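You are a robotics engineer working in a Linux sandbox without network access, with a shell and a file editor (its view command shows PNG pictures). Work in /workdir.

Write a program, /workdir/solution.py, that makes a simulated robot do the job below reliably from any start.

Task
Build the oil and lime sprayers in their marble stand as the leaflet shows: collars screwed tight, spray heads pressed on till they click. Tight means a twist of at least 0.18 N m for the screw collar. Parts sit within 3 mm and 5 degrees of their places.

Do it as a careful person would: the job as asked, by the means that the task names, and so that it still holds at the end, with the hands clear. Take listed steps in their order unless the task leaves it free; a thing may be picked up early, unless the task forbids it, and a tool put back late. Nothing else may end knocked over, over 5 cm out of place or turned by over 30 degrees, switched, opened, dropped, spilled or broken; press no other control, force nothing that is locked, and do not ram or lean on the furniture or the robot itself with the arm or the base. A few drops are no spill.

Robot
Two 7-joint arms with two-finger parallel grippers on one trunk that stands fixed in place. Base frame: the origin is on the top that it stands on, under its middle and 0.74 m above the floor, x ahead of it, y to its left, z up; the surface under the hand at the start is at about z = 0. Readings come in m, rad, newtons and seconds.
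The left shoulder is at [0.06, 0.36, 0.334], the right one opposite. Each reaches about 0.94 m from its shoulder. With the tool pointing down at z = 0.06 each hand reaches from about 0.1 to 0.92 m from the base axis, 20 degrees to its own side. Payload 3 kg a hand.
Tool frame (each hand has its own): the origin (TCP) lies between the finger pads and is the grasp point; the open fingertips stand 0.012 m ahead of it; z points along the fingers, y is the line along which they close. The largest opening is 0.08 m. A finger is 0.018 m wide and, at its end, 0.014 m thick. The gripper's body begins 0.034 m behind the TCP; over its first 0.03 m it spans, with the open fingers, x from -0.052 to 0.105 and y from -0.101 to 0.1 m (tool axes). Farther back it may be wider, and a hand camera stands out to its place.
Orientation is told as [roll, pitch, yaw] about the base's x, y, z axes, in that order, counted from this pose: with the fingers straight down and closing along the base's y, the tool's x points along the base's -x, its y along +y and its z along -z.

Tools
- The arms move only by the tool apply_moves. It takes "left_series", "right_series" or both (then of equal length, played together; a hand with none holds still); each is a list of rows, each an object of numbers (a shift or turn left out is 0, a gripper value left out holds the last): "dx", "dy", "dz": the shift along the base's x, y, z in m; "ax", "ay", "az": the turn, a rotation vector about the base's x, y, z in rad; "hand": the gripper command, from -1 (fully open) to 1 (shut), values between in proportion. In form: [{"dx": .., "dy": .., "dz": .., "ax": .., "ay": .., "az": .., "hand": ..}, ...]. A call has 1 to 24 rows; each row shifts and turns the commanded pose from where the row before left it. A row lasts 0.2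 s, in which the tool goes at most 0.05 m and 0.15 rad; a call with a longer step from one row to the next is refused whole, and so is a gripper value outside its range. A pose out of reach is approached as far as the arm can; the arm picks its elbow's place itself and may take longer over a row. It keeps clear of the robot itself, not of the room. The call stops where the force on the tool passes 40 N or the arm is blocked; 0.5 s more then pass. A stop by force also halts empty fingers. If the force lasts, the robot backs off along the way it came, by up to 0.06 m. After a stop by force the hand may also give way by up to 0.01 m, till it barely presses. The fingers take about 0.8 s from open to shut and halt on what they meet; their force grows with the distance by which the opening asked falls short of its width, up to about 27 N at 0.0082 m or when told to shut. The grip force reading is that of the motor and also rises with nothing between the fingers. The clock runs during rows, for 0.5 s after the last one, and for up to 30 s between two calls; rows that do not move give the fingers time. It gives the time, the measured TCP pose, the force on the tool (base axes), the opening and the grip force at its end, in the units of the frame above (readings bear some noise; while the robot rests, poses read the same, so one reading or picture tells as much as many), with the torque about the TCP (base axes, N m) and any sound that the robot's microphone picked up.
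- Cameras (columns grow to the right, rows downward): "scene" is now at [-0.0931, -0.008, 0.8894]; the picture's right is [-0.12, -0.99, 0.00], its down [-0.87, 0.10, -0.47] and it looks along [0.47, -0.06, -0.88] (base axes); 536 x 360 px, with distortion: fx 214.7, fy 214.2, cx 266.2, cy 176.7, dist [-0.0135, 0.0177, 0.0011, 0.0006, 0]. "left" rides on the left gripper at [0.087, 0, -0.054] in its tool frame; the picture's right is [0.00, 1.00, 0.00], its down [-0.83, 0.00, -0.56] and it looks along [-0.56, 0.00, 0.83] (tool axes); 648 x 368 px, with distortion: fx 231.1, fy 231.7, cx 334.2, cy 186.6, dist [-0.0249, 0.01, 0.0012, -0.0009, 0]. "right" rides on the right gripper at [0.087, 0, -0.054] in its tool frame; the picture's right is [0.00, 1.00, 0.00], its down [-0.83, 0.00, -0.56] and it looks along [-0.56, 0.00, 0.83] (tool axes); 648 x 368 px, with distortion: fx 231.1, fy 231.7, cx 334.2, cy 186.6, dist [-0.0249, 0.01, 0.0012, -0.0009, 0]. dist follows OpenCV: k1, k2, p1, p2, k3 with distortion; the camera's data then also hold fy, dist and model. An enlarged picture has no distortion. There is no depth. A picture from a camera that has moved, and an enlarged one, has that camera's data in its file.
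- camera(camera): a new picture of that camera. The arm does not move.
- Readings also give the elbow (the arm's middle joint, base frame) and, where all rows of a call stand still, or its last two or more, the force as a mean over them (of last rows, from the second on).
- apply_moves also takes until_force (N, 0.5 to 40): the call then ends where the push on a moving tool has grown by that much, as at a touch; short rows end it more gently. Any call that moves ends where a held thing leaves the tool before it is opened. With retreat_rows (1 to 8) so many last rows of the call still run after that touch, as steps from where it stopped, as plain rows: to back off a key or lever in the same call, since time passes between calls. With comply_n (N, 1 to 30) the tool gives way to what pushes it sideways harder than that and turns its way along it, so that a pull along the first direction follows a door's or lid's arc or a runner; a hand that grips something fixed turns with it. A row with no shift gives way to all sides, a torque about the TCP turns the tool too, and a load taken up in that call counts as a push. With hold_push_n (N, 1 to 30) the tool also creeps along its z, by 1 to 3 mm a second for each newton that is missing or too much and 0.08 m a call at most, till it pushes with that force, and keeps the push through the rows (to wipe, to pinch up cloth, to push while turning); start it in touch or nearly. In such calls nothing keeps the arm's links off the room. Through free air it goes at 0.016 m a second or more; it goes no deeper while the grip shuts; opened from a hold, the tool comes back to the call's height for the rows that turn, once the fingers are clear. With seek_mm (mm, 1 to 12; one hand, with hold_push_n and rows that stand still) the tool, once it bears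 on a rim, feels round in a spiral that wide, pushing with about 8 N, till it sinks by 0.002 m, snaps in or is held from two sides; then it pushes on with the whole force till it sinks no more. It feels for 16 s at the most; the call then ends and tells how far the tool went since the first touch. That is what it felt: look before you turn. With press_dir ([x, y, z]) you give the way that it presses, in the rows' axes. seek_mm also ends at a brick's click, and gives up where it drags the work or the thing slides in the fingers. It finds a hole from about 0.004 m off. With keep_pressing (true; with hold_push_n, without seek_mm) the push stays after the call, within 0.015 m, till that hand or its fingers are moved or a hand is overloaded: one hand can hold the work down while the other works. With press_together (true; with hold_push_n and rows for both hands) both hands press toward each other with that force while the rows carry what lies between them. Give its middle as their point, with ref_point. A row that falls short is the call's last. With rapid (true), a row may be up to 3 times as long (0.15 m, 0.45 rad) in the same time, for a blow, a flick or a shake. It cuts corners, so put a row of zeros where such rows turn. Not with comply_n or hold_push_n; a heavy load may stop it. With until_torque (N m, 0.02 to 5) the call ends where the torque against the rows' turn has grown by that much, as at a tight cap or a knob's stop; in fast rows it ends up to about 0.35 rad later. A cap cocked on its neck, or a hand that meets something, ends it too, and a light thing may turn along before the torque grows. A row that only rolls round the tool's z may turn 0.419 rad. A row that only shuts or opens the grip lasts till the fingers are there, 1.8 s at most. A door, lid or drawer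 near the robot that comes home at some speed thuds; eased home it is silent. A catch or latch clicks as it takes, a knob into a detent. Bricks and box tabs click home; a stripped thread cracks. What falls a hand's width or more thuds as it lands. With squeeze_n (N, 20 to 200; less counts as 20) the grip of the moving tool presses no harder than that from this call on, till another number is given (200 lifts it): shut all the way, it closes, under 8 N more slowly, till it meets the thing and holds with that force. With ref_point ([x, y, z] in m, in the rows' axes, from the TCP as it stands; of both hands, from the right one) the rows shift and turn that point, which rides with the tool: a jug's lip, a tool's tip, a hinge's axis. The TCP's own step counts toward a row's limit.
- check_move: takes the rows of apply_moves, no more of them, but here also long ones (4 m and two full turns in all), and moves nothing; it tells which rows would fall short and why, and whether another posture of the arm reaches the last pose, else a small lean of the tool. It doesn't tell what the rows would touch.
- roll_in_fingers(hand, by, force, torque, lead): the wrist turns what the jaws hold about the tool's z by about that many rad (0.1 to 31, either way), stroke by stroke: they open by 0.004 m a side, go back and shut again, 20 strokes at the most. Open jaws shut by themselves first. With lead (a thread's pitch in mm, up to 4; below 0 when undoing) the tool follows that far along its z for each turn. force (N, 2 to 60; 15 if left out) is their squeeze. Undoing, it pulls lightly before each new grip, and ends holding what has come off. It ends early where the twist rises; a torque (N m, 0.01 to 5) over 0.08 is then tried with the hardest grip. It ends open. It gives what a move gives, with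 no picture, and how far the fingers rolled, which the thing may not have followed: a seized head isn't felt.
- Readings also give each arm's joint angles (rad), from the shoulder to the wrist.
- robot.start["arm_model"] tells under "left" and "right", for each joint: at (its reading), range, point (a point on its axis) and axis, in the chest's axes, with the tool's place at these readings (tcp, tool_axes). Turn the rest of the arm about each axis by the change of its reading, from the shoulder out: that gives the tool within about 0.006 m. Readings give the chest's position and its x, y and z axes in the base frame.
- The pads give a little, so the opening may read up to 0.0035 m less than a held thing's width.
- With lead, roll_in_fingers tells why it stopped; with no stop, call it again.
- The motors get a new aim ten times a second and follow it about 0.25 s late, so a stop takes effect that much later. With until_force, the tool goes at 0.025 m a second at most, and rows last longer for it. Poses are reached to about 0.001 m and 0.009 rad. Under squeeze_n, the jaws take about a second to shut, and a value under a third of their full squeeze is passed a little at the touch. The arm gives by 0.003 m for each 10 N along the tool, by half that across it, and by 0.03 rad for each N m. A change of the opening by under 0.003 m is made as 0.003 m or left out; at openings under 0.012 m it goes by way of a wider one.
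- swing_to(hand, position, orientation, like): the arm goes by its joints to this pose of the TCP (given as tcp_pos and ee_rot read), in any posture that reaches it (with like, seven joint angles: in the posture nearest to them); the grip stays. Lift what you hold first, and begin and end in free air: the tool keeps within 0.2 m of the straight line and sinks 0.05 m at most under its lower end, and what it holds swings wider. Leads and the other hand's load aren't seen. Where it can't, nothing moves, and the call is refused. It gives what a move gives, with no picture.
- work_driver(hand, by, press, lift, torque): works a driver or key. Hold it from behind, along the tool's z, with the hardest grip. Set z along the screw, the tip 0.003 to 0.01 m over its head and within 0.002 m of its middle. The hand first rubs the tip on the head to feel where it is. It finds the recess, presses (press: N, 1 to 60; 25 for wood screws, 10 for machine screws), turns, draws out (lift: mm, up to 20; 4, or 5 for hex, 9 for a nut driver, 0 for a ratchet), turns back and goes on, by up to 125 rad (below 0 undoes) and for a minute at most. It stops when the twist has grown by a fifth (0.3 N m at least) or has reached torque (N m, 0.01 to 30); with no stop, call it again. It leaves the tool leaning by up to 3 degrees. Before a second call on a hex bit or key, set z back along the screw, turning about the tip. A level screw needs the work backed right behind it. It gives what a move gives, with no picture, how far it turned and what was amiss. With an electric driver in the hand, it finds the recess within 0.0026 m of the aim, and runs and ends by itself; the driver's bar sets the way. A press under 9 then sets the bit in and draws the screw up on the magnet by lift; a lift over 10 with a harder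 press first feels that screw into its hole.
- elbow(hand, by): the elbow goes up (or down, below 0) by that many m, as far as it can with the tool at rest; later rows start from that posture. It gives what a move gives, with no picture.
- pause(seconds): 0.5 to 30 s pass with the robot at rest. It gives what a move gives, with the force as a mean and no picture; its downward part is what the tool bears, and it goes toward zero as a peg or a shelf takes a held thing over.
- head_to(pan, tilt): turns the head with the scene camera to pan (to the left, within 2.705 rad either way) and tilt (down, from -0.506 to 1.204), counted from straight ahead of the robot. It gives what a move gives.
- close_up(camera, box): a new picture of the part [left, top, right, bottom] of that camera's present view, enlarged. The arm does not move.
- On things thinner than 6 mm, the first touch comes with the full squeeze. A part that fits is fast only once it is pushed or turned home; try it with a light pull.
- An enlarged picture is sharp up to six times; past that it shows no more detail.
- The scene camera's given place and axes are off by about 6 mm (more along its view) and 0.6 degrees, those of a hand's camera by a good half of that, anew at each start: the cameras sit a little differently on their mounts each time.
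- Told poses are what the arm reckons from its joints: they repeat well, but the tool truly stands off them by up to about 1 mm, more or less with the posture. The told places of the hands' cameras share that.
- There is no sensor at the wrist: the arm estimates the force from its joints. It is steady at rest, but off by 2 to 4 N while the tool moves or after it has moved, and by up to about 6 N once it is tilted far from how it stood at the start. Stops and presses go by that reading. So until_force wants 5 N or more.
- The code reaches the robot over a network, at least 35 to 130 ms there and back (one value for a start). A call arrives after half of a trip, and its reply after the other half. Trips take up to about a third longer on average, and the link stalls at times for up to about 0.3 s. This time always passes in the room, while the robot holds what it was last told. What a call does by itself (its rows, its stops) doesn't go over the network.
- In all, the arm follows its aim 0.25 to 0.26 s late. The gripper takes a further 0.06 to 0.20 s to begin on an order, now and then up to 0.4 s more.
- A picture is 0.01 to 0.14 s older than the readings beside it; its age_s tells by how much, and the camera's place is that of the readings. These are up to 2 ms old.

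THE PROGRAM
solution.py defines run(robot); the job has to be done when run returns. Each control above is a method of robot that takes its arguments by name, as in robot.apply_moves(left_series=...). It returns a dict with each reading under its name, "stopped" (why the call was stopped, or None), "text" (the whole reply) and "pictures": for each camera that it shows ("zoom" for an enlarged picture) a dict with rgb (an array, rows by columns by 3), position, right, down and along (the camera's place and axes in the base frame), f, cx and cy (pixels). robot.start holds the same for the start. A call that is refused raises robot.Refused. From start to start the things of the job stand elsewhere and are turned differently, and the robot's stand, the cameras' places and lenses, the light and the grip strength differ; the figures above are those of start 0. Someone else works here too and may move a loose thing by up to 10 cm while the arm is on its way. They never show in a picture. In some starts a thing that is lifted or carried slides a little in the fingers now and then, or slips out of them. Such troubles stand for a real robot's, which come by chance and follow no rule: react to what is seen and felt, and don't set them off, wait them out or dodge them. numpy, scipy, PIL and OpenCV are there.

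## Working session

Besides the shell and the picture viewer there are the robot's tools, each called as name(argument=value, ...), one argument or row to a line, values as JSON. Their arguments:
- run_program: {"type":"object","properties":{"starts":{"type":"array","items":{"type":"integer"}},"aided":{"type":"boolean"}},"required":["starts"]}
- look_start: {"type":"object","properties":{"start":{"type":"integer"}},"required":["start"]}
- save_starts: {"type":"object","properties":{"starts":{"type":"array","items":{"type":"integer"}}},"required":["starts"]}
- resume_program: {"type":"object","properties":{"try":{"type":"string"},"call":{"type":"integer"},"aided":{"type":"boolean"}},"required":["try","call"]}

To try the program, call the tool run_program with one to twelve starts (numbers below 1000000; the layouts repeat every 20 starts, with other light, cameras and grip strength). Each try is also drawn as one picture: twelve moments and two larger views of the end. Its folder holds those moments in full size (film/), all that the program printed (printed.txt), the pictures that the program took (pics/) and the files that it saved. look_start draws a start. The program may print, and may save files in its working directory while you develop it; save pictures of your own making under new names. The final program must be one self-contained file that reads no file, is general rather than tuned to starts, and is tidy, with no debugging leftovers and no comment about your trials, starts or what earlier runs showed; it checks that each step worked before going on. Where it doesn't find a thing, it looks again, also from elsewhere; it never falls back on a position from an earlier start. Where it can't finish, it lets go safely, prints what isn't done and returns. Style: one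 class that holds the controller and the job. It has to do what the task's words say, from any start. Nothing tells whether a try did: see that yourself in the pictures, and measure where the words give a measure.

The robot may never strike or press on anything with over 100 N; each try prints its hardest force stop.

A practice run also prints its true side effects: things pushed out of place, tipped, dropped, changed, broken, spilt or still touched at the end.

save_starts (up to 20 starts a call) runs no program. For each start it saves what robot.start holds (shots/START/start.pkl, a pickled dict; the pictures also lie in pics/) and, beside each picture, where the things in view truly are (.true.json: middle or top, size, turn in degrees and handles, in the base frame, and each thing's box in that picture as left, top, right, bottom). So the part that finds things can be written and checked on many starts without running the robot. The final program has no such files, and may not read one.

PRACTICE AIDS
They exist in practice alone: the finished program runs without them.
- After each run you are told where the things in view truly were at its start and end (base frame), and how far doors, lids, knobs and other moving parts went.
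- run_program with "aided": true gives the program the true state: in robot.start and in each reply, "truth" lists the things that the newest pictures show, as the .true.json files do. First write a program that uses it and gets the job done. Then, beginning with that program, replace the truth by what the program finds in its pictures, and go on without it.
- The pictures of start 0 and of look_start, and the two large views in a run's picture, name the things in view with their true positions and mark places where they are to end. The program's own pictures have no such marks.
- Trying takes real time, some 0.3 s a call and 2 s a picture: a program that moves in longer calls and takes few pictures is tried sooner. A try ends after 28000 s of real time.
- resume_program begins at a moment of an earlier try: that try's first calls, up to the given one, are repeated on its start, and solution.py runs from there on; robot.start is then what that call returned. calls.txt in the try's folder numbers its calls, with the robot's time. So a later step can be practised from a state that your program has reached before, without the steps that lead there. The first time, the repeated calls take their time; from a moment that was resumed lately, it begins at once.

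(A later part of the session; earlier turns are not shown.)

```bash
cd /workdir && cat build.py && cat vis.py
```

```text
"""python3 build.py job.py [dev.py] -> solution.py (one class; dev file appended as is)"""
import re,sys
vis=open('vis.py').read(); head,body=vis.split('class Vision:\n')
body=body[body.index('    # ------'):]
consts='';bodies=[]
for f in ('mot.py',sys.argv[1]):
    s=open(f).read(); consts+=s.split('#>>CONST\n')[1].split('#>>CLASS\n')[0]
    bodies.append(s.split('#>>CLASS\n')[1].split(':\n',1)[1])
job=open(sys.argv[1]).read(); doc=job[:job.index('from mot')]
init,rest=bodies[1].split('    # ------',1) ; rest='    # ------'+rest
i=head.index('\n\ndef turn')
out=doc+head[:i]+'\n'+consts+head[i:]+'class Sprayers:\n'+init+body+'\n'+bodies[0]+'\n'+rest
if len(sys.argv)>2: out+='\n\n'+open(sys.argv[2]).read()
open('solution.py','w').write(out); compile(out,'solution.py','exec'); print(len(out.split('\n')),'lines')
import contextlib
import functools
from operator import itemgetter

import cv2
import numpy as np
from scipy.optimize import least_squares
from scipy.spatial.transform import Rotation

MM = 0.001
AROUND = ((1, 0), (0, 1), (-1, 0), (0, -1))

# Shapes in mm, in each thing's own frame (origin under its middle, z up, front towards -y).
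# solids: upright prisms (x, y, half length, half width, corner radius, foot, top, visible edges:
#         t = top rim, f = foot rim, s = sides); rims: level outlines (x, y, half length, half
#         width, corner radius, height); labels: (middle, half side, half side, colour);
# walls: the prisms to keep clear of, where they are not the solids; grain: the size of its details.
SHAPES = {
    'stand': dict(
        solids=[(0, 0, 78, 40, 0.3, 0, 30, 'tfs')],
        labels=[((x, -32.9, 30), (20, 0, 0), (0, 5.2, 0), c) for x, c in ((-37, 'yellow'), (37, 'green'))],
        grain=3, period=360),
    'bottle': dict(
        solids=[(0, 0, 22, 22, 7, 1, 78, 'fs'), (0, 0, 17, 17, 9, 78, 86, ''), (0, 0, 12.2, 12.2, 12.2, 86, 104, 't')],
        rims=[(0, 0, 7.4, 7.4, 7.4, 104)],
        labels=[((22.3 * x, 22.3 * y, 46), (14 * y, 14 * x, 0), (0, 0, 9.8), 'own') for x, y in AROUND],
        grain=2.5, period=90),
    'pump': dict(
        solids=[(0, 0, 2.85, 2.85, 2.85, 112, 121.3, 'ts'), (0, 0, 6.6, 6.6, 6.6, 96, 111, 'ts'),
                (0, 0, 12.4, 12.4, 12.4, 93.8, 96, 'tf'), (0, 0, 6.75, 6.75, 6.75, 70, 93.8, 's'),
                (0, 0, 2.25, 2.25, 2.25, 0, 64, 's')],
        grain=1.2, period=0),
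    'collar': dict(
        solids=[(0, 0, 16.6, 16.6, 16.6, 0.4, 15, 'tfs')],
        rims=[(0, 0, 7.1, 7.1, 7.1, 16.1)],
        grain=2, period=0),
    'head': dict(
        solids=[(0, 0, 9.5, 9.5, 9.5, -0.2, 16, 'fs'), (0, 0, 8.1, 8.1, 8.1, 16, 18, 't')],
        spots=[((0, 0, 18), 'own')] + [((9.6 * np.cos(a), 9.6 * np.sin(a), 9), 'own') for a in np.arange(8) * np.pi / 4],
        grain=2, period=0),
    'holder': dict(
        solids=[(0, 0, 73.5, 16, 0.5, 100, 102.3, 't'), (0, 0, 73.5, 30.5, 0.5, 0, 2, 't'),
                (-71, 0, 1, 15, 0.5, 2, 100, 's'), (71, 0, 1, 15, 0.5, 2, 100, 's')],
        grain=3, period=180),
    'tray': dict(
        solids=[(0, 0, 90, 100, 15, 0, 4, '')],
        rims=[(0, 0, 90, 100, 15, 13)],
        spots=[((84 * x + 60 * k * y, 94 * y + 60 * k * x, 10), 'grey') for x, y in AROUND for k in (-1, 1)],
        walls=[(86 * x, 96 * y, 4 + 86 * abs(y), 4 + 96 * abs(x), 4, 0, 13) for x, y in AROUND],
        grain=4, period=180),
    'leaflet': dict(
        solids=[(0, 7.65 * k, 209, 96.5 - 7.65 * k, 1, 0, 26.5 * k, '') for k in range(1, 11)],
        labels=[((0, -20, 133), (210, 0, 0), (0, 76.5, 132), None)],
        walls=[(0, 7.65 * k, 210, 96.5 - 7.65 * k, 1, 0, 26.5 * k + 26.5) for k in range(10)],
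        grain=7, period=360),
    'arm base': dict(
        solids=[(0, 0, 75, 75, 75, 0, 330, 't')],
        grain=7, period=0),
}


def turn(angle, lean=0.0):
    """Rotation about the vertical, of something that may lean about its y."""
    return Rotation.from_euler('yz', [lean, angle]).as_matrix()


def wrap(angle, period=2 * np.pi):
    return (angle + period / 2) % period - period / 2


class Vision:
    def __init__(self):
        self.shapes = {kind: self.build_shape(spec) for kind, spec in SHAPES.items()}
        self.mounts = {camera: np.zeros(6) for camera in ('left', 'right', 'scene')}

    # ---------------------------------------------------------------- shapes

    @staticmethod
    def loop(x, y, a, b, r, z):
        """Corners of a closed, level, rounded rectangle."""
        angle = (np.arange(4)[:, None] + np.linspace(0, 1, 17)) * np.pi / 2
        centre = np.array([[1, 1], [-1, 1], [-1, -1], [1, -1]])[:, None] * [a - r, b - r] + [x, y]
        flat = (centre + r * np.stack([np.cos(angle), np.sin(angle)], -1)).reshape(-1, 2)
        return np.c_[flat, np.full(len(flat), z)] * MM

    @staticmethod
    def trace(corners, spacing):
        """Evenly spaced points and tangents along a closed line."""
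        closed = np.vstack([corners, corners[:1]])
        run = np.r_[0, np.cumsum(np.linalg.norm(np.diff(closed, axis=0), axis=1) + 1e-12)]
        count = int(max(16, run[-1] / spacing))
        where = (np.arange(count) + 0.5) * run[-1] / count
        at = lambda s: np.stack([np.interp(s, run, closed[:, k]) for k in range(3)], 1)
        tangent = at(where + 1e-4) - at(where - 1e-4)
        return at(where), tangent / np.linalg.norm(tangent, axis=1, keepdims=True)

    @staticmethod
    def faces(solids):
        """The prisms as half spaces: normals and, for each prism, offsets."""
        angle = np.arange(16) * np.pi / 8
        c, s = np.cos(angle), np.sin(angle)
        normals = np.vstack([np.c_[c, s, 0 * c], [[0, 0, 1], [0, 0, -1]]])
        offsets = [np.r_[x * c + y * s + (a - r) * abs(c) + (b - r) * abs(s) + 0.98 * r, top, -foot]
                   for x, y, a, b, r, foot, top, *_ in solids]
        return normals, np.array(offsets) * MM

    def build_shape(self, spec):
        spacing = 0.7 * spec['grain'] * MM
        lines = [self.trace(self.loop(*rim), spacing) for rim in spec.get('rims', [])]
        sides = []
        for *ring, foot, top, edges in spec['solids']:
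            lines += [self.trace(self.loop(*ring, z), spacing) for z, e in ((top, 't'), (foot, 'f')) if e in edges]
            if 's' in edges:
                sides.append((self.loop(*ring, 0), np.arange(foot * MM + spacing / 2, top * MM, spacing)))
        spots = [(np.array(p) * MM, colour) for p, colour in spec.get('spots', [])]
        for middle, u, v, colour in spec.get('labels', []):
            frame = np.array([[1, 1], [-1, 1], [-1, -1], [1, -1]]) @ np.array([u, v])
            lines.append(self.trace((middle + frame) * MM, spacing / 1.5))
            spots += [((middle + k * np.array(u)) * MM, colour) for k in (-0.8, 0.8) if colour]
        points = np.vstack([p for p, _ in lines])
        return dict(points=points, tangents=np.vstack([t for _, t in lines]), sides=sides, spots=spots,
                    walls=np.array([wall[:7] for wall in spec.get('walls', spec['solids'])]) * MM,
                    faces=self.faces(spec['solids']), grain=spec['grain'] * MM,
                    period=np.radians(spec['period']), radius=np.linalg.norm(points[:, :2], axis=1).max())

    @staticmethod
    def thing(kind, position, yaw=0.0, colour=None):
        return dict(kind=kind, colour=colour, p=np.array(position, float), R=turn(yaw), match=0.0, on=None,
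                    clicked=False, refuted=[])

    @staticmethod
    def heading(thing):
        return np.arctan2(thing['R'][1, 0], thing['R'][0, 0])

    def hidden(self, points, eye, things):
        """Which of the points the things hide from the eye."""
        covered = np.zeros(len(points), bool)
        for thing in things:
            normals, offsets = thing.get('faces') or self.shapes[thing['kind']]['faces']
            start = (points - thing['p']) @ thing['R'] @ normals.T
            rate = (eye - thing['p']) @ thing['R'] @ normals.T - start
            rate[np.abs(rate) < 1e-12] = 1e-12
            t = (offsets[:, None] - 0.2 * MM - start) / rate
            enter = np.where(rate < 0, t, 0).max(2)
            leave = np.where(rate > 0, t, 1).min(2)
            covered |= (enter < leave).any(0)
        return covered

    def gap(self, posts, things):
        """The least level gap between the things and upright round posts (x, y, radius, foot, top)."""
        least = 1.0
        for thing in things:
            walls = self.shapes[thing['kind']]['walls']
            local = ((posts[:, :2] - thing['p'][:2]) @ turn(self.heading(thing))[:2, :2])[:, None]
            out = np.abs(local - walls[:, :2]) - walls[:, 2:4] + walls[:, 4:5]
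            gaps = np.linalg.norm(np.maximum(out, 0), axis=2) + np.minimum(out.max(2), 0) - walls[:, 4] - posts[:, 2:3]
            level = (posts[:, 3:4] < thing['p'][2] + walls[:, 6]) & (posts[:, 4:5] > thing['p'][2] + walls[:, 5])
            least = min(least, gaps[level].min(initial=1.0))
        return least

    def has_room(self, thing, others):
        """Whether the thing can stand there without lying inside another."""
        posts = []
        for x, y, a, b, _, foot, top, _ in SHAPES[thing['kind']]['solids']:
            for end in (-1, 1):
                middle = thing['p'] + thing['R'] @ [x + end * max(0, a - b), y, (foot + top) / 2] * MM
                posts.append([*middle[:2], min(a, b) * MM, middle[2], middle[2]])
        return self.gap(np.array(posts), others) > -0.008

    # ---------------------------------------------------------------- pictures

    @staticmethod
    def make_view(camera, picture, blockers=()):
        rgb = picture['rgb'].astype(np.float32)
        smooth = cv2.GaussianBlur(rgb, (0, 0), 0.9)
        level = cv2.GaussianBlur(rgb.mean(2), (0, 0), 4)[..., None] + 25
        r, g, b = cv2.split(smooth)
        return dict(camera=camera, rgb=rgb, blockers=list(blockers), fields={},
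                    position=np.array(picture['position']), f=picture['f'],
                    axes=np.c_[picture['right'], picture['down'], picture['along']],
                    centre=np.array([picture['cx'], picture['cy']]), size=np.array(rgb.shape[1::-1]),
                    gx=cv2.Sobel(smooth, -1, 1, 0, scale=1 / 8) / level,
                    gy=cv2.Sobel(smooth, -1, 0, 1, scale=1 / 8) / level,
                    yellow=np.minimum(((g - b) / (r + 10) - 0.29) / 0.13, ((g - b) / np.maximum(r - b, 1) - 0.5) / 0.08) * (r > g),
                    grey=(0.4 - (r - b) / (r + 25)) / 0.12,
                    green=((g - np.maximum(r, b)) / (g + 10) - 0.12) / 0.12)

    def eye(self, view, mount=None):
        """Place and axes of a view's camera, corrected for how it sits on its mount."""
        mount = self.mounts[view['camera']] if mount is None else mount
        return (view['position'] + view['axes'] @ mount[:3],
                view['axes'] @ Rotation.from_rotvec(mount[3:]).as_matrix())

    def project(self, view, points, mount=None):
        place, axes = self.eye(view, mount)
        local = (points - place) @ axes
        return view['centre'] + view['f'] * local[..., :2] / np.maximum(local[..., 2:], 0.01)

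    @staticmethod
    def inside(view, pixels, margin=3):
        return ((pixels > margin) & (pixels < view['size'] - 1 - margin)).all(-1)

    @staticmethod
    def pick(image, pixels):
        """Image values at an (n, m, 2) array of pixels."""
        return cv2.remap(image, pixels.astype(np.float32), None, cv2.INTER_LINEAR)

    def outline(self, view, thing, others=(), thin=1):
        """The thing's edge points that the view can see, their pixels and their normals."""
        shape, eye = self.shapes[thing['kind']], self.eye(view)[0]
        own_eye = (eye - thing['p']) @ thing['R']
        points, tangents = [shape['points']], [shape['tangents']]
        for ring, heights in shape['sides']:
            rays = (ring[:, :2] - own_eye[:2]) @ [1, 1j]
            angles = np.angle(rays / rays.mean())
            if np.ptp(angles) < 2.5:
                for k in (angles.argmin(), angles.argmax()):
                    points.append(ring[k] + heights[:, None] * [0, 0, 1])
                    tangents.append(np.tile([0.0, 0.0, 1.0], (len(heights), 1)))
        points, tangents = (np.vstack(x)[::thin] @ thing['R'].T for x in (points, tangents))
        points = points + thing['p']
        seen = ~self.hidden(points, eye, [thing, *others])
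        points, tangents = points[seen], tangents[seen]
        pixels = self.project(view, points)
        along = self.project(view, points + tangents * 1e-4) - pixels
        return points, pixels, along[:, ::-1] * [1, -1] / (np.linalg.norm(along, axis=1, keepdims=True) + 1e-12)

    def scale(self, view, point):
        """Pixels to a metre at that point."""
        place, axes = self.eye(view)
        return view['f'] / max((point - place) @ axes[:, 2], 0.03)

    def edge_offsets(self, view, pixels, normals, reach):
        """Signed distance from each pixel to the likeliest edge along its normal, and its clarity."""
        steps = np.arange(-np.ceil(reach) - 1, np.ceil(reach) + 1.1, 0.5)
        line = pixels[:, None] + steps[:, None] * normals[:, None]
        gx, gy = self.pick(view['gx'], line), self.pick(view['gy'], line)
        nx, ny = normals[:, 0, None, None], normals[:, 1, None, None]
        across = np.linalg.norm(gx * nx + gy * ny, axis=2)
        aside = np.linalg.norm(gx * ny - gy * nx, axis=2)
        left, mid, right = across[:, :-2], across[:, 1:-1], across[:, 2:]
        clarity = np.clip(mid ** 2 - (2 * aside[:, 1:-1]) ** 2, 0, None) / (mid ** 2 + 0.015 ** 2)
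        clarity *= (mid >= left) & (mid > right)
        best = (clarity * mid ** 0.5 * np.exp(-(steps[1:-1] / reach) ** 2)).argmax(1)
        a, b, c, clarity = (x[np.arange(len(best)), best] for x in (left, mid, right, clarity))
        return steps[1:-1][best] + np.clip(0.25 * (a - c) / (a - 2 * b + c - 1e-9), -0.25, 0.25), clarity

    def fit(self, thing, views, spread, others=(), frame=None, mount_spread=None, reaches=(1.2, 0.8, 0.5, 0.3)):
        """Move a thing till its outline lies on the pictures' edges.

        spread tells how far it may be off in x, y, z and about these axes (of frame, if given);
        with mount_spread the camera's mount is fitted as well. The result's match is the share
        of its outline that the pictures confirm.
        """
        shape, camera = self.shapes[thing['kind']], views[0]['camera']
        frame = np.eye(3) if frame is None else frame
        spread = np.r_[spread, np.zeros(6) if mount_spread is None else mount_spread]
        free, mount = spread > 0, self.mounts[camera].copy()
        pivot = thing['p'] + thing['R'] @ shape['points'].mean(0) * [0, 0, 1]

        def unpack(x):
            step = np.zeros(12)
            step[free] = x * spread[free]
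            spin = Rotation.from_rotvec(frame @ step[3:6]).as_matrix()
            moved = dict(thing, p=pivot + spin @ (thing['p'] - pivot) + frame @ step[:3], R=spin @ thing['R'])
            return moved, mount + step[6:]

        def pair_up(moved, reach):
            pairs = []
            for view in views:
                points, pixels, normals = self.outline(view, moved, [*others, *view['blockers']])
                keep = self.inside(view, pixels)
                if keep.any():
                    scale = self.scale(view, pivot)
                    offset, clarity = self.edge_offsets(view, pixels[keep], normals[keep], max(1.5, reach * scale))
                    pairs.append(dict(view=view, own=(points[keep] - moved['p']) @ moved['R'], normal=normals[keep],
                                      goal=pixels[keep] + offset[:, None] * normals[keep], clarity=clarity,
                                      miss=offset, slack=max(0.7, 0.4 * reach * scale)))
            return pairs

        def misses(x, pairs):
            moved, seat = unpack(x)
            rows = []
            for pair in pairs:
                pixels = self.project(pair['view'], pair['own'] @ moved['R'].T + moved['p'],
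                                      seat if pair['view']['camera'] == camera else None)
                miss = ((pixels - pair['goal']) * pair['normal']).sum(1) / pair['slack']
                rows.append(0.5 * np.sign(miss) * np.sqrt(np.log1p(miss ** 2) * pair['clarity']))
            return np.concatenate([*rows, x])

        x = np.zeros(free.sum())
        moved = thing
        for reach in reaches:
            pairs = pair_up(moved, reach * shape['grain'])
            if pairs and free.any():
                x = least_squares(misses, x, args=(pairs,), method='lm', xtol=1e-3, ftol=1e-4, diff_step=None).x
                moved, self.mounts[camera] = unpack(x)
        pairs = pair_up(moved, 0.3 * shape['grain'])
        hits = np.concatenate([[], *(p['clarity'] * np.exp(-0.5 * (p['miss'] / (1.5 * p['slack'])) ** 2) for p in pairs)])
        return dict(moved, match=hits.sum() / max(len(hits), 0.25 * len(shape['points']) * len(views)))

    def field(self, view, blur):
        """Direction and clarity of the edges round each pixel, as a doubled angle."""
        blur = max(0.5, round(blur * 2) / 2)
        if blur not in view['fields']:
            gx, gy = view['gx'], view['gy']
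            xx, yy, xy = (cv2.GaussianBlur((a * b).sum(2), (0, 0), blur) for a, b in ((gx, gx), (gy, gy), (gx, gy)))
            view['fields'][blur] = np.dstack([xx - yy, 2 * xy]) / (xx + yy + 0.02 ** 2 / blur)[..., None]
        return view['fields'][blur]

    def agreement(self, view, field, points, normals, shifts):
        """How well an outline runs along the picture's edges, for each shift of it."""
        doubled = np.c_[normals[:, 0] ** 2 - normals[:, 1] ** 2, 2 * normals[:, 0] * normals[:, 1]]
        return (self.pick(field, self.project(view, points + shifts[:, None])) * doubled).sum((1, 2)) / len(points)

    def refine(self, thing, view, ranges, spread, others, frame=None):
        """Fit a thing after trying every small shift of it within the ranges in x, y and z (of frame, if given)."""
        shape, frame = self.shapes[thing['kind']], np.eye(3) if frame is None else frame
        step = shape['grain'] / 4
        cells = [np.arange(np.ceil(low / step), high / step + 0.5) * step for low, high in ranges]
        shifts = np.stack(np.meshgrid(*cells), -1).reshape(-1, 3)
        points, _, normals = self.outline(view, thing, [*others, *view['blockers']], max(1, len(shape['points']) // 150))
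        if not len(points):
            return dict(thing, match=0.0)
        field = self.field(view, step * self.scale(view, thing['p']) / 2)
        scores = np.concatenate([self.agreement(view, field, points, normals, shifts[k:k + 4000] @ frame.T)
                                 for k in range(0, len(shifts), 4000)])
        scores -= 0.002 * ((shifts / np.maximum(spread[:3], MM / 10)) ** 2).sum(1)
        moved = dict(thing, p=thing['p'] + frame @ shifts[scores.argmax()])
        return self.fit(moved, [view], spread, others, frame, reaches=(0.5, 0.3))

    def tint(self, view, thing, shifts, others):
        """How well the thing's coloured spots show their colour, for each shift of the thing."""
        spots = self.shapes[thing['kind']]['spots']
        if not spots:
            return np.ones(len(shifts))
        eye = self.eye(view)[0]
        points = np.array([p for p, _ in spots]) @ thing['R'].T + thing['p']
        values = [self.pick(view[thing['colour'] if colour == 'own' else colour],
                            self.project(view, point + shifts)[:, None])[:, 0]
                  for point, (_, colour), hid in zip(points, spots, self.hidden(points, eye, [thing, *others])) if not hid]
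        if not values:
            return np.ones(len(shifts))
        values = np.sort(np.clip(values, 0, 1), axis=0)
        return values[-2:].mean(0) if thing['kind'] == 'bottle' else values.mean(0)

    def candidates(self, view, guess, span, swing=np.pi, others=(), count=4):
        """The likeliest places within span (x, y) and swing of a guess, on its level."""
        shape = self.shapes[guess['kind']]
        grain, eye = shape['grain'], self.eye(view)[0]
        swing = min(swing, shape['period'] / 2)
        half = int(np.ceil(swing * shape['radius'] / (1.6 * grain)))
        spins = [turn(a) for a in np.linspace(-swing, swing, 2 * half + 1)]
        blocks = np.ceil(2 * np.asarray(span) / (0.16 * np.linalg.norm(eye - guess['p']))).astype(int)
        size = np.asarray(span) / blocks
        cells = [np.arange(-np.ceil(s / grain), np.ceil(s / grain) + 1) * grain for s in size]
        shifts = np.stack(np.meshgrid(*cells, [0.0]), -1).reshape(-1, 3)
        thin = max(1, len(shape['points']) // 70)
        is_wide = np.max(span) > 0.03
        screens = [] if is_wide else [*others, *view['blockers']]
        found = []
        for index in np.ndindex(*blocks):
            middle = guess['p'] + np.r_[(2 * np.array(index) + 1 - blocks) * size, 0]
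            usable = shifts[self.inside(view, self.project(view, middle + shifts + shape['points'].mean(0) * [0, 0, 1]))]
            if not len(usable):
                continue
            field = self.field(view, 0.5 * grain * self.scale(view, middle))
            for spin in spins:
                trial = dict(guess, p=middle, R=spin @ guess['R'])
                tint = self.tint(view, trial, usable, screens)
                tried, tint = usable[tint > 0.4], tint[tint > 0.4]
                if not len(tried):
                    continue
                points, _, normals = self.outline(view, trial, screens, thin)
                if not len(points):
                    continue
                for stride, keep in ((5, max(20, len(tried) // 12)), (1, 3)):
                    score = self.agreement(view, field, points[::stride], normals[::stride], tried) * tint
                    best = np.argsort(-score)[:keep]
                    tried, tint, score = tried[best], tint[best], score[best]
                found += [dict(trial, p=middle + shift, match=s) for shift, s in zip(tried, score)]
        chosen = []
        for trial in sorted(found, key=lambda t: -t['match']):
            if len(chosen) == count:
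                break
            if any(np.linalg.norm(trial['p'] - t['p']) < 2.5 * grain for t in chosen):
                continue
            points = shape['points'][::thin] @ trial['R'].T + trial['p']
            if not is_wide or (self.has_room(trial, others) and self.hidden(points, eye, others).mean() < 0.8):
                chosen.append(trial)
        return chosen

    def nozzle_turn(self, view, head):
        """By how much the head's pale nozzle stands turned from where it is thought to be, if seen."""
        angles = np.radians(np.arange(-180, 180.0))
        outward = np.c_[np.sin(angles), -np.cos(angles), 0 * angles] @ head['R'].T
        rings = np.array([head['p'] + 0.0098 * outward + head['R'][:, 2] * z * MM for z in (11.5, 12.5, 13.5, 7, 8)])
        eye, pixels = self.eye(view)[0], self.project(view, rings)
        towards = (eye - head['p'])[:2] / np.linalg.norm((eye - head['p'])[:2])
        seen = (outward[:, :2] @ towards > 0.4) & self.inside(view, pixels).all(0)
        blue = np.log(self.pick(view['rgb'], pixels)[..., 2] + 8)
        paler = (blue[:3].mean(0) - blue[3:].mean(0)) * seen
        spot = paler > max(0.35, paler.max() / 2)
        spot &= np.abs(wrap(angles - angles[paler.argmax()])) < 0.5
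        return np.angle(np.exp(1j * angles[spot]).sum()) if spot.sum() >= 10 else None
```

```bash
cd /workdir && cat mot.py && cat dev.py
```

```text
from vis import *
#>>CONST
SIDES = {'left': 1, 'right': -1}
PLAIN_POSTURE = [-0.19, -0.4, 0.0, 2.0, 0.0, 1.54, -0.19]
ROW_KEYS = ('dx', 'dy', 'dz', 'ax', 'ay', 'az')

# The gripper's body, camera and wrist as round posts, in mm from the TCP: x, y, radius, foot, top.
HAND = ([(0, y, 24, 34, 60) for y in range(-80, 81, 20)] + [(0, y, 33, 60, 100) for y in range(-72, 73, 24)]
        + [(30, 0, 24, 42, 100), (-90, -8, 18, 47, 90), (-90, 8, 18, 47, 90), (-55, 0, 15, 70, 100),
           (0, 0, 50, 100, 125), (0, 0, 85, 125, 200)])
#>>CLASS
class Motion(Vision):
    # ---------------------------------------------------------------- moving

    def act(self, control, **arguments):
        """Give the robot an order, keep its readings and let a held part ride with the hand."""
        reply = getattr(self.robot, control)(**arguments)
        self.now.update(reply)
        if self.held:
            hand, part = self.working, self.held['part']
            part.update(p=self.tcp(hand) + self.attitude(hand) @ self.held['p'], R=self.attitude(hand) @ self.held['R'])
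            part['clicked'] |= 'heard: snap' in reply['text']
        return reply

    def tcp(self, hand):
        return np.array(self.now[hand + '_tcp_pos'])

    def attitude(self, hand):
        """The hand's axes: those of the base when it points down with its camera towards the robot."""
        return Rotation.from_euler('xyz', self.now[hand + '_ee_rot']).as_matrix()

    def opening(self, hand):
        return self.now[hand + '_gripper_width']

    @staticmethod
    def from_shoulder(hand, point):
        """Level distance and bearing of a point from the arm's shoulder."""
        ray = complex(point[0] - 0.06, point[1] - 0.36 * SIDES[hand])
        return abs(ray), np.angle(ray)

    def yaw(self, hand):
        """The hand's yaw, counted on through whole turns as the wrist is wound."""
        rough = self.from_shoulder(hand, self.tcp(hand))[1] + SIDES[hand] * self.now[hand + '_joint angles'][6]
        return rough + wrap(self.now[hand + '_ee_rot'][2] - rough)

    def winding(self, hand, point, yaw):
        """That yaw counted so that the wrist stays in range, and how far the wrist is from mid range."""
        middle = self.from_shoulder(hand, point)[1] - SIDES[hand] * np.pi / 4
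        return middle + wrap(yaw - middle), abs(wrap(yaw - middle))

    @staticmethod
    def row(*values):
        return dict(zip(ROW_KEYS, map(float, values)))

    def play(self, hand, rows, **options):
        """Run any number of rows; the reply is that of the last call made."""
        for first in range(0, len(rows), 24):
            reply = self.act('apply_moves', **{hand + '_series': rows[first:first + 24]}, **options)
            if reply['stopped']:
                break
        return reply

    def move(self, hand, point, yaw=None, width=None, step=0.04):
        """Go straight to a point and yaw, leaning as is set; tells whether the hand got there."""
        start, first_yaw = self.tcp(hand), self.yaw(hand)
        shift, spin = np.asarray(point) - start, 0.0 if yaw is None else yaw - first_yaw
        first_lean = Rotation.from_matrix(turn(-first_yaw) @ self.attitude(hand)).as_rotvec()
        tip = [0, self.lean, 0] - first_lean
        count = int(np.ceil(max(np.linalg.norm(shift) / step, (abs(spin) + np.linalg.norm(tip)) / 0.135, 1)))
        pace = np.ones(count) if count <= 2 else np.r_[0.3, 0.7, np.ones(count - 2), 0.7, 0.3]
        done = np.r_[0, np.cumsum(pace) / pace.sum()]
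        poses = [Rotation.from_rotvec([0, 0, first_yaw + spin * t]) * Rotation.from_rotvec(first_lean + tip * t)
                 for t in done]
        rows = [self.row(*shift * (done[k + 1] - done[k]), *(poses[k + 1] * poses[k].inv()).as_rotvec())
                for k in range(len(pace))]
        if width is not None:
            rows[0]['hand'] = 1 - width / 0.04
        reply = self.play(hand, rows + [{}])
        return (not reply['stopped'] and np.linalg.norm(self.tcp(hand) - point) < 0.004
                and abs(self.yaw(hand) - first_yaw - spin) < 0.05)

    def settle(self, hand, point, yaw):
        """Go to a pose and trim away what the arm misses it by."""
        for _ in range(4):
            arrived = self.move(hand, point, yaw, step=0.02)
            miss = np.linalg.norm((self.tcp(hand) - point)[:2])
            if not arrived or (miss < 0.0004 and abs(self.yaw(hand) - yaw) < 0.01):
                break
        return arrived

    def rise(self, hand, height, step=0.04):
        point = self.tcp(hand)
        return point[2] >= height - 0.003 or self.move(hand, [*point[:2], height], step=step)

    def lower(self, hand, drop, force):
        """Go slowly down by that much, or till the hand meets that force."""
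        count = max(1, int(np.ceil(drop / 0.0025)))
        return self.play(hand, [self.row(0, 0, -drop / count)] * count, until_force=force)

    def jaws(self, hand, width):
        self.play(hand, [{'hand': 1 - width / 0.04}])

    def elbow_out(self, hand):
        """How far turning the hand has wrung the upper arm from its plain posture."""
        return abs(self.now[hand + '_joint angles'][2])

    def park(self, hand):
        """Take the hand up and aside, and give the arm its plain posture."""
        side = SIDES[hand]
        place = [0.48, 0.44 * side, 0.52]
        self.rise(hand, 0.34 if self.tcp(hand)[0] > 0.42 else 0.25)
        self.move(hand, place, 0.0)
        if self.elbow_out(hand) > 0.3:
            with contextlib.suppress(self.robot.Refused):
                self.act('swing_to', hand=hand, position=place, orientation=[0, self.lean, 0], like=PLAIN_POSTURE)

    def use(self, hand):
        """Give the work area to this hand, or with None to neither."""
        if self.working not in (None, hand):
            self.lean = 0.0
            self.park(self.working)
        self.working = hand

    def reaches(self, hand, point, yaw, lean=0.0):
        """Whether the arm can go over a point and come down to it."""
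        above = np.r_[point[:2], max(0.22, point[2])]
        rows = [self.row(*(above - self.tcp(hand)), 0, 0, yaw - self.yaw(hand)),
                self.row(0, 0, 0, *turn(yaw)[:, 1] * (lean - self.now[hand + '_ee_rot'][1])),
                self.row(*(point - above))]
        return 'fall short' not in self.robot.check_move(**{hand + '_series': rows})['text']

    def clearance(self, point, axes, opening, things):
        """The level gap that a hand with these axes keeps from the things on its way down to a point."""
        fingers = [(x, side * (opening / 2 / MM + out), *post) for side in (-1, 1)
                   for x, out, *post in ((-3, 7.5, 7.5, -12, 12), (3, 7.5, 7.5, -12, 12), (0, 16, 13, 12, 34))]
        discs = np.array([(x, y, z, radius) for x, y, radius, foot, top in HAND + fingers
                          for z in range(foot, top + 1, 12)]) * MM
        places = point + discs[:, :3] @ axes.T
        lowest = places[:, 2] - discs[:, 3] * np.linalg.norm(axes[2, :2]) - 0.001
        if lowest.min() < 0.004:
            return -1.0
        return self.gap(np.c_[places[:, :2], discs[:, 3], lowest, np.ones(len(discs))], things)

    def hand_shape(self, hand):
        """The fingers as a thing that hides others."""
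        inner = self.opening(hand) / 2 / MM
        solids = [(0, side * (inner + out), 11, half, 1, foot, top)
                  for side in (-1, 1) for out, half, foot, top in ((7, 9, -13.5, 8), (16, 14, 8, 45))]
        return dict(kind='hand', p=self.tcp(hand), R=self.attitude(hand), faces=self.faces(solids))

    def look(self, camera, point, radius):
        """An enlarged picture of what lies within that radius of a point."""
        first = self.robot.start['pictures'][camera]
        place, axes = np.array(first['position']), np.c_[first['right'], first['down'], first['along']]
        if camera in SIDES:
            spin = self.attitude(camera) @ Rotation.from_euler('xyz', self.robot.start[camera + '_ee_rot']).as_matrix().T
            place, axes = self.tcp(camera) + spin @ (place - self.robot.start[camera + '_tcp_pos']), spin @ axes
        local = (np.asarray(point) - place) @ axes
        full = np.array(first['rgb'].shape[1::-1]) / 2
        half = full * np.clip(first['f'] * radius / max(local[2], 0.01) / full[1], 1 / 6, 1)
        middle = np.clip([first['cx'], first['cy']] + first['f'] * local[:2] / max(local[2], 0.01), half, 2 * full - half)
        box = [int(round(v)) for v in (*(middle - half), *(middle + half))]
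        picture = self.act('close_up', camera=camera, box=box)['pictures']['zoom']
        return self.make_view(camera, picture, [self.hand_shape(camera)] if camera in SIDES else [])
import pickle, time, traceback
np.set_printoptions(precision=1, suppress=True, linewidth=200)
class Dev(Sprayers):
    def __init__(s, robot):
        s.logf = open('log.txt', 'w'); s.n = 0; s.stack = []; s.truth = []; s.part = None
        Sprayers.__init__(s, robot)
    def log(s, *a):
        print('%6.1f' % s.now['clock'], ' ' * len(s.stack) + ' '.join(map(str, a)), file=s.logf, flush=True)
    def alarm(s, *a):
        s.log('!!', *a); print('%.0f' % s.now['clock'], s.part and s.part['kind'], *a[:1], end='; ')
    def act(s, control, **k):
        r = Sprayers.act(s, control, **k)
        x = [l for l in r['text'].split('\n') if not l.startswith(('left', 'right', 'chest', 'head pan', 'clock', 'stops so'))]
        if control in ('close_up', 'camera'): s.truth = r.get('truth') or []
        elif x: s.log('msg', control, [l[:75] for l in x], 'F', np.array(r[(s.working or 'left') + '_contact_force']))
        return r
    def true(s, t):
        nm = {'bottle': {'yellow': 'oil', 'green': 'lime'}.get(t['colour']), 'head': t['colour']}.get(t['kind'], '')
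        c = [u for u in s.truth if u['name'].endswith(t['kind']) and nm in u['name']]
        if not c: return None
        return min(c, key=lambda u: np.linalg.norm(np.subtract(u['centre'][:2], t['p'][:2])))
    def err(s, t):
        u = s.true(t); base = '%s/%s at %s %.0fdeg m%.2f' % (t['kind'], (t['colour'] or '-')[0], t['p'] * 1e3, np.degrees(s.heading(t)), t['match'])
        if not u: return base
        per = {'head': 360}.get(t['kind'], SHAPES[t['kind']]['period'])
        e = (t['p'] - [*u['centre'][:2], u['foot_top_z'][0]]) * 1e3
        return base + ' ERR %s %s%s' % (e, '%.1f' % wrap(np.degrees(s.heading(t)) - u['yaw'], per) if per else '', ' TILT %s' % u['tilt'] if u['tilt'] else '')
    def look(s, camera, point, radius):
        v = Sprayers.look(s, camera, point, radius); s.n += 1
        pic = s.now['pictures']['zoom']; st = {k: x for k, x in s.now.items() if k not in ('pictures', 'text', 'truth', 'arm_model')}
        name = '%03d_%s_%s' % (s.n, s.stack[-1] if s.stack[-1] != 'close_look' else s.stack[-2] + 'C', s.part['kind'] if s.part else camera)
        W = [dict(t, on=None, target=t is s.part, onidx=next((i for i, u in enumerate(s.world) if u is t['on']), None)) for t in s.world]
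        pickle.dump(dict(pic={k: x for k, x in pic.items() if k != 'rgb'}, png=cv2.imencode('.png', pic['rgb'])[1], st=st, truth=s.truth, camera=camera,
                         world=W, mounts={k: m.copy() for k, m in s.mounts.items()}, blockers=v['blockers']), open('w' + name + '.pkl', 'wb'))
        s.log('look', name); return v
    def update(s, t, found):
        Sprayers.update(s, t, found); s.log('upd', s.err(t))
    def locate(s, t, *a, **k):
        ok = Sprayers.locate(s, t, *a, **k)
        if not ok: s.log('NOT LOCATED', s.err(t), a[1:])
        return ok
    def move(s, hand, point, *a, **k):
        ok = Sprayers.move(s, hand, point, *a, **k)
        if not ok: s.log('SHORT', hand, np.array(point) * 1e3, s.tcp(hand) * 1e3, a, '%.2f' % s.yaw(hand))
        return ok
    def park(s, hand):
        q = s.elbow_out(hand); Sprayers.park(s, hand); s.log('park', hand, '%.2f %.2f' % (q, s.elbow_out(hand)))
    def install(s, part):
        s.part = part; s.log('====', part['kind'], part['colour']); return Sprayers.install(s, part)
def _wrap(name):
    def f(s, *a, **k):
        s.stack.append(name)
        try: r = getattr(Sprayers, name)(s, *a, **k)
        finally: s.stack.pop()
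        if name in ('close_look', 'overviews', 'target'): return r
        if name == 'plan': s.log('plan %(hand)s %(yaw).2f lean %(lean).2f h %(height).4f' % r); return r
        extra = s.err(s.part) if name in ('check_grip', 'read_nozzle', 'inspect') else ''
        if name in ('check_grip', 'grasp') and s.held: extra += ' held %s w %.1f' % (s.held['p'] * 1e3, s.opening(s.working) * 1e3)
        if name in ('insert', 'screw', 'press'): extra = 'foot %s' % (s.part['p'] * 1e3)
        if name == 'calibrate': extra = 'mount %s %s' % (s.mounts[a[0]][:3] * 1e3, np.degrees(s.mounts[a[0]][3:])); s.log(name, r * 1e3, extra); return r
        (s.alarm if r is False or r is np.False_ else s.log)(name, r if name != 'grasp' else '', extra)
        return r
    setattr(Dev, name, f)
for _n in ('survey search calibrate look_round close_look read_nozzle plan grasp check_grip carry target insert screw press inspect make_room draw_tray make_fast ' + globals().get('EXTRA', '')).split(): _wrap(_n)
def run(robot):
    d = Dev(robot)
    try: d.build()
    except Exception as e:
        traceback.print_exc(file=d.logf); d.logf.flush(); print('EXC', repr(e)[:200])
```

```bash
cd /workdir && sed -n 1,300p job.py
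```

```text
"""Builds the oil and lime sprayers in their marble stand.

Things are found by laying wire models of them on the edges in the pictures: first roughly with
the scene camera, then closely with the hand cameras, whose mounts are measured on the stand.
The parts go in as the leaflet shows: bottles, pumps, collars, spray heads. Each step is checked
by feel and by sight, and is done over where it did not work.
"""
from mot import *
#>>CONST

# In the leaflet's order. grip: the TCP's height over the part's foot; opening: of the jaws round
# it; width: their reading on it. Heights of its foot over the table: entry, where it first meets
# the sprayer; seat, where it rests in it; home, where it ends.
PARTS = {
    'bottle': dict(height=0.104, grip=0.076, opening=0.062, width=0.0439, entry=0.030, seat=0.008, home=0.008),
    'pump': dict(height=0.122, grip=0.110, opening=0.030, width=0.0119, entry=0.112, seat=0.018, home=0.018),
    'collar': dict(height=0.016, grip=0.0145, opening=0.042, width=0.0325, entry=0.140, seat=0.110, home=0.101),
    'head': dict(height=0.018, grip=0.015, opening=0.032, width=0.0182, entry=0.140, seat=0.1313, home=0.130),
}
SPRAYERS = {'yellow': ('oil', -0.037), 'green': ('lime', 0.037)}  # colour: name, pocket along the stand
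TRAY_FLOOR = 0.004
TRAY_SIZE = np.array([0.09, 0.1])  # half length, half width
# Ways to take a flat part, the plainest first: the hand's lean, and how much higher it grips.
WAYS = ((0.0, 0.0), (-0.2, 0.002), (0.2, 0.002), (0.0, 0.008), (-0.38, 0.004), (0.38, 0.004),
        (-0.2, 0.0095), (0.2, 0.0095), (-0.38, 0.011), (0.38, 0.011))
CARRY = 0.17  # a foot at this height clears everything on the trays and in the stand
WORK_AREA = np.array([0.31, 0.0, 0.05])
TIGHT = (0.35, 0.35, 0.35, 0.3, 0.27)  # N m asked of a collar in turn: well over 0.18, as the reading is rough

# The share of its outline that a picture must confirm for a thing to count as found.
FOUND = {'leaflet': 0.45, 'stand': 0.48, 'holder': 0.45, 'tray': 0.45,
         'bottle': 0.38, 'pump': 0.25, 'collar': 0.5, 'head': 0.48}
#>>CLASS
class J(Motion):
    """The controller and the job."""

    def __init__(self, robot):
        self.robot, self.now = robot, dict(robot.start)
        self.working, self.held, self.lean = None, None, 0.0
        self.shapes = {kind: self.build_shape(spec) for kind, spec in SHAPES.items()}
        self.mounts = {camera: np.zeros(6) for camera in ('left', 'right', 'scene')}
        self.leaflet = self.thing('leaflet', [0, 0, 0], -np.pi / 2)
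        self.stand = self.thing('stand', [0, 0, 0])
        self.holder = self.thing('holder', [0, 0, TRAY_FLOOR])
        self.trays = [self.thing('tray', [0, 0, 0]) for _ in range(2)]
        self.parts = {(kind, colour): self.thing(kind, [0, 0, TRAY_FLOOR], colour=colour)
                      for kind in PARTS for colour in SPRAYERS}
        bases = [dict(self.thing('arm base', [0.06, 0.36 * side, 0]), match=1.0) for side in SIDES.values()]
        self.world = [*bases, self.leaflet, self.stand, self.holder, *self.trays, *self.parts.values()]

    # ---------------------------------------------------------------- finding

    def others(self, thing):
        """The things whose places are known, but for this one and what it carries."""
        return [t for t in self.world if t['match'] and t is not thing and t['on'] is not thing]

    def riders(self, thing):
        return [t for t in self.world if t['on'] is thing]

    def update(self, thing, found):
        """Take a new pose for a thing; what it carries goes along."""
        spin = found['R'] @ thing['R'].T
        for rider in self.riders(thing):
            rider.update(p=found['p'] + spin @ (rider['p'] - thing['p']), R=spin @ rider['R'])
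        thing.update(p=found['p'], R=found['R'], match=found['match'])

    def tray_under(self, point):
        for tray in self.trays:
            if tray['match'] and (np.abs((point - tray['p']) @ tray['R'])[:2] < TRAY_SIZE).all():
                return tray

    def doubt(self, thing):
        """What speaks against a place that a wide search has turned up."""
        astray = thing['kind'] in PARTS and not self.tray_under(thing['p'])
        return 0.2 * (astray + sum(np.linalg.norm(thing['p'] - place) < 0.02 for place in thing['refuted']))

    def locate(self, thing, view, span, swing=0.1, guess=None):
        """Look for an upright thing within span and swing of where it is thought to be."""
        shape, others, is_wide = self.shapes[thing['kind']], self.others(thing), np.max(span) > 0.03
        guess = dict(thing, p=np.array(thing['p'] if guess is None else guess), R=turn(self.heading(thing)), match=0.0)
        spread = [0.004, 0.004, 0, 0, 0, 0.05 if shape['period'] else 0]
        screens, count = (others, 6) if is_wide else (others + self.riders(thing), 2)
        fits = []
        for trial in self.candidates(view, guess, np.ones(2) * span, swing, screens, count):
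            spin = trial['R'] @ thing['R'].T
            riders = [dict(t, p=trial['p'] + spin @ (t['p'] - thing['p']), R=spin @ t['R']) for t in self.riders(thing)]
            rough = self.fit(trial, [view], spread, others + riders)
            reach = 1.5 * shape['grain']
            fits += [rough, self.refine(rough, view, [(-reach, reach)] * 2 + [(0, 0)], spread, others + riders)]
        trust = lambda found: found['match'] - is_wide * self.doubt(found)
        best = max(fits, key=trust, default=guess)
        if trust(best) < FOUND[thing['kind']]:
            return False
        if is_wide and thing['kind'] in PARTS:
            best['p'][2] = TRAY_FLOOR if self.tray_under(best['p']) else 0.0
        self.update(thing, best)
        if is_wide:
            self.locate(thing, view, min(0.03, 8 * shape['grain']), 0.05)
        return True

    def overviews(self):
        """Pictures of the whole work area, first from the head and then from each hand."""
        self.use(None)
        yield self.look('scene', WORK_AREA, 0.27)
        for y in (0.22, -0.22):
            yield self.look('scene', WORK_AREA + [0, y, 0], 0.17)
        for hand, side in SIDES.items():
            self.use(hand)
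            for y in (0.0, -0.2 * side):
                self.move(hand, [0.28, y, 0.32], self.winding(hand, [0.28, y], 0.0)[0])
                yield self.look(hand, [0.3, y, 0], 0.3)

    def search(self, things):
        """Find things wherever they are in the work area."""
        for thing in things:
            thing['match'] = 0.0
        for _ in range(2):
            for view in self.overviews():
                for thing in things:
                    if not thing['match']:
                        self.locate(thing, view, (0.2, 0.44), np.pi, [*WORK_AREA[:2], thing['p'][2]])
                if all(thing['match'] for thing in things):
                    return
            for thing in things:
                thing['refuted'].clear()
        missing = sorted({thing['kind'] for thing in things if not thing['match']})
        raise RuntimeError('could not find: ' + ', '.join(missing))

    def survey(self):
        """Find everything, and learn how the cameras sit on their mounts."""
        for hand in SIDES:
            self.park(hand)
        view = self.look('scene', WORK_AREA + [0.1, 0, 0.05], 0.42)
        self.locate(self.leaflet, view, (0.14, 0.25), 0.7, [0.55, 0, 0])
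        parts = lambda kind: [self.parts[kind, colour] for colour in SPRAYERS]
        self.search([self.stand, self.holder, *self.trays, *parts('bottle'), *parts('collar'), *parts('head')])
        for pump, x in zip(parts('pump'), (-0.036, 0.036)):
            pump.update(p=self.holder['p'] + self.holder['R'] @ [x, 0, 0.009], match=self.holder['match'], on=self.holder)
        error = self.calibrate('left')
        self.mounts['scene'][:3] += error @ view['axes']
        for thing in self.others(self.stand):
            if thing['kind'] != 'arm base':
                thing['p'] = thing['p'] + error
        self.calibrate('right')

    def calibrate(self, hand):
        """Fit a hand camera's mount to views of the stand; gives how far the stand was from its estimate."""
        for _ in range(3):
            self.use(hand)
            self.mounts[hand] = np.zeros(6)
            distance, bearing = self.from_shoulder(hand, self.stand['p'])
            middle = self.stand['p'] + turn(bearing)[:, 0] * max(0.0, 0.33 - distance)
            others, views, fits = self.others(self.stand), [], []
            for aside, height, yaw in ((0.04, 0.26, 0), (-0.04, 0.2, 0), (0, 0.155, 0), (0, 0.155, 1.5), (0, 0.155, -1.5)):
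                self.move(hand, middle + [0, aside * SIDES[hand], height], yaw * SIDES[hand], width=0.08)
                views.append(self.look(hand, self.stand['p'], 0.1))
                fits += [self.fit(trial, views[-1:], [0.004, 0.004, 0.004, 0.02, 0.02, 0.05], others)
                         for trial in self.candidates(views[-1], self.stand, (0.022, 0.022), 0.06, others, 1)]
            if len(fits) == len(views):
                stand = self.fit(self.reconcile(views, fits), views, [0.003, 0.003, 0, 0, 0, 0.03], others,
                                 mount_spread=[0.002] * 3 + [0.006] * 3)
                checks = [self.fit(stand, [view], [0.0005] * 3 + [0] * 3, others, reaches=(0.4,)) for view in views]
                if all(check['match'] > 0.55 for check in checks):
                    error = stand['p'] - self.stand['p']
                    self.update(self.stand, stand)
                    return error
            self.mounts[hand] = np.zeros(6)
            self.search([self.stand])
        raise RuntimeError(f'could not measure the {hand} camera on the stand')

    def reconcile(self, views, fits):
        """Set the camera's mount so that one upright stand explains the fits of all views; gives that stand."""
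        camera, points = views[0]['camera'], self.shapes['stand']['points'][::20]
        seen = [self.project(view, points @ fit['R'].T + fit['p']) for view, fit in zip(views, fits)]

        def misses(x):
            placed = points @ turn(x[8]).T + [x[6], x[7], 0]
            rows = [0.2 * (self.project(view, placed, x[:6]) - pixels).ravel() for view, pixels in zip(views, seen)]
            return np.concatenate([*rows, x[:3] / 0.004, x[3:6] / 0.008])

        first = np.r_[np.zeros(6), self.stand['p'][:2], self.heading(self.stand)]
        x = least_squares(misses, first, loss='soft_l1', x_scale=0.01).x
        self.mounts[camera] = x[:6]
        return self.thing('stand', [x[6], x[7], 0], x[8])

    def look_round(self, hand, thing):
        """Bring a thing and its neighbours up to date from above; tells whether it was near its old place."""
        anchor, before = thing['on'] or thing, thing['p'].copy()
        view = self.look(hand, thing['p'] * [1, 1, 0.5], 0.15)
        if not (self.locate(anchor, view, 0.015) or self.locate(anchor, view, 0.11, np.pi)):
            anchor['refuted'].append(anchor['p'])
            self.search([anchor])
            return False
        for other in self.others(anchor):
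            near = np.linalg.norm((other['p'] - thing['p'])[:2]) < 0.16
            if near and not other['on'] and other['kind'] not in ('leaflet', 'arm base') and not self.is_held(other):
                spread = [0.004, 0.004, 0, 0, 0, 0.03 if self.shapes[other['kind']]['period'] else 0]
                found = self.fit(other, [view], spread, self.others(other) + self.riders(other))
                if found['match'] > FOUND[other['kind']]:
                    self.update(other, found)
                elif self.in_plain_sight(view, other):
                    self.locate(other, view, 0.11, np.pi)
        return np.linalg.norm(thing['p'] - before) < 0.015

    def in_plain_sight(self, view, thing):
        whole = len(self.outline(view, thing)[0])
        pixels = self.outline(view, thing, self.others(thing) + view['blockers'])[1]
        return self.inside(view, pixels).sum() > 0.7 * whole

    def close_look(self, hand, part):
        """A picture of what shows of a part from above."""
        height = PARTS[part['kind']]['height']
        depth, radius = {'bottle': (0.045, 0.06), 'pump': (0.02, 0.035)}.get(part['kind'], (0.009, 0.03))
        return self.look(hand, part['p'] + part['R'][:, 2] * (height - depth), radius)

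    def read_nozzle(self, hand, head, height):
        """Look at a head from one side after another, till its nozzle has been seen from near its front."""
        yaw = self.yaw(hand)
        for _ in range(5):
            self.move(hand, [*head['p'][:2], height], self.winding(hand, head['p'], yaw)[0])
            view = self.close_look(hand, head)
            if not self.locate(head, view, 0.008):
                return False
            angle = self.nozzle_turn(view, head)
            if angle is None:
                yaw += 2.1
                continue
            head['R'] = turn(angle) @ head['R']
            yaw = self.heading(head) + np.pi / 2
            if abs(wrap(yaw - self.yaw(hand))) < 0.6:
                return True
        return angle is not None

    # ---------------------------------------------------------------- taking a part

    def pocket(self, part):
        return self.stand['p'] + self.stand['R'] @ [SPRAYERS[part['colour']][1], 0, 0]

    def is_held(self, part):
        return bool(self.held) and self.held['part'] is part

    def is_seated(self, part):
        return (np.linalg.norm((part['p'] - self.pocket(part))[:2]) < 0.003
                and part['p'][2] < PARTS[part['kind']]['seat'] + 0.002)

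    def grips(self, hand, part, source, goal, lean):
        """Pairs of yaws to take a part with and to set it in with, the roomiest and handiest first."""
        kind, own, wanted = part['kind'], self.heading(part), self.heading(self.stand)
        opening, others = PARTS[kind]['opening'], self.others(part)

        def rate(point, yaw):
            yaw, winding = self.winding(hand, point, yaw)
            room = self.clearance(point, turn(yaw, lean), opening, others)
            return yaw, room, 100 * max(0.0, 0.015 - room) + 10 * max(0.0, winding - 2.5)

        options = []
        quarters = [rate(goal, wanted + k * np.pi / 2) for k in range(4)]
        for offset in np.radians(np.arange(0, 360, 90 if kind == 'bottle' else 5)):
            take, room, cost = rate(source, own + offset)
            if kind == 'head':
                cost += 0.5 * abs(wrap(offset - np.pi / 2)) + (abs(np.sin(offset)) < 0.6)
            elif kind == 'pump':
                cost += 0.5 * abs(np.cos(take - self.heading(self.holder)))
            for put, put_room, put_cost in [rate(goal, wanted + offset)] if kind == 'head' else quarters:
                if kind != 'head':
                    put_cost += 0.3 * (1 + np.cos(put - wanted) * np.sign(SPRAYERS[part['colour']][1]))
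                if min(room, put_room) > 0.001:
                    effort = 0.1 * abs(put - take) + 0.05 * abs(take - self.yaw(hand))
                    options.append((cost + put_cost + effort, take, put))
        return [(take, put) for _, take, put in sorted(options)]

    def hands_for(self, *points):
        """The hands that may reach all the points, the handier one first."""
        spans = {hand: np.array([self.from_shoulder(hand, point)[0] for point in points]) for hand in SIDES}
        strain = lambda hand: (3 * np.maximum(0, 0.335 - spans[hand]).sum() + np.maximum(0, spans[hand] - 0.7).sum()
                               + 0.01 * (hand != self.working))
        return [hand for hand in sorted(SIDES, key=strain) if 0.26 < spans[hand].min() and spans[hand].max() < 0.86]

    def make_ready(self, hand):
        """Give this hand the work area, with its arm in a posture that leaves it free to turn."""
        self.use(hand)
        if self.elbow_out(hand) > 1.0:
            self.park(hand)

    def plan(self, part):
        """Choose a grip: the hand, its yaw and lean, its height on the part, and its yaw against the stand later."""
        spec = PARTS[part['kind']]
        for lean, higher in WAYS if part['kind'] in ('collar', 'head') else WAYS[:1]:
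            height = spec['grip'] + higher
            source, goal = part['p'] + [0, 0, height], self.pocket(part) + [0, 0, spec['home'] + height]
            for hand in self.hands_for(source, goal):
                reaches = functools.cache(lambda at_goal, yaw: self.reaches(hand, goal if at_goal else source, yaw, lean))
                for number, (take, put) in enumerate(self.grips(hand, part, source, goal, lean)):
                    if number == 0:
                        self.make_ready(hand)
                    if reaches(False, take) and reaches(True, put):
                        return dict(hand=hand, yaw=take, lean=lean, height=height, twist=put - self.heading(self.stand))
        if self.make_room(part):
            return self.plan(part)
        raise RuntimeError(f"no hand can get at the {part['kind']}")
```

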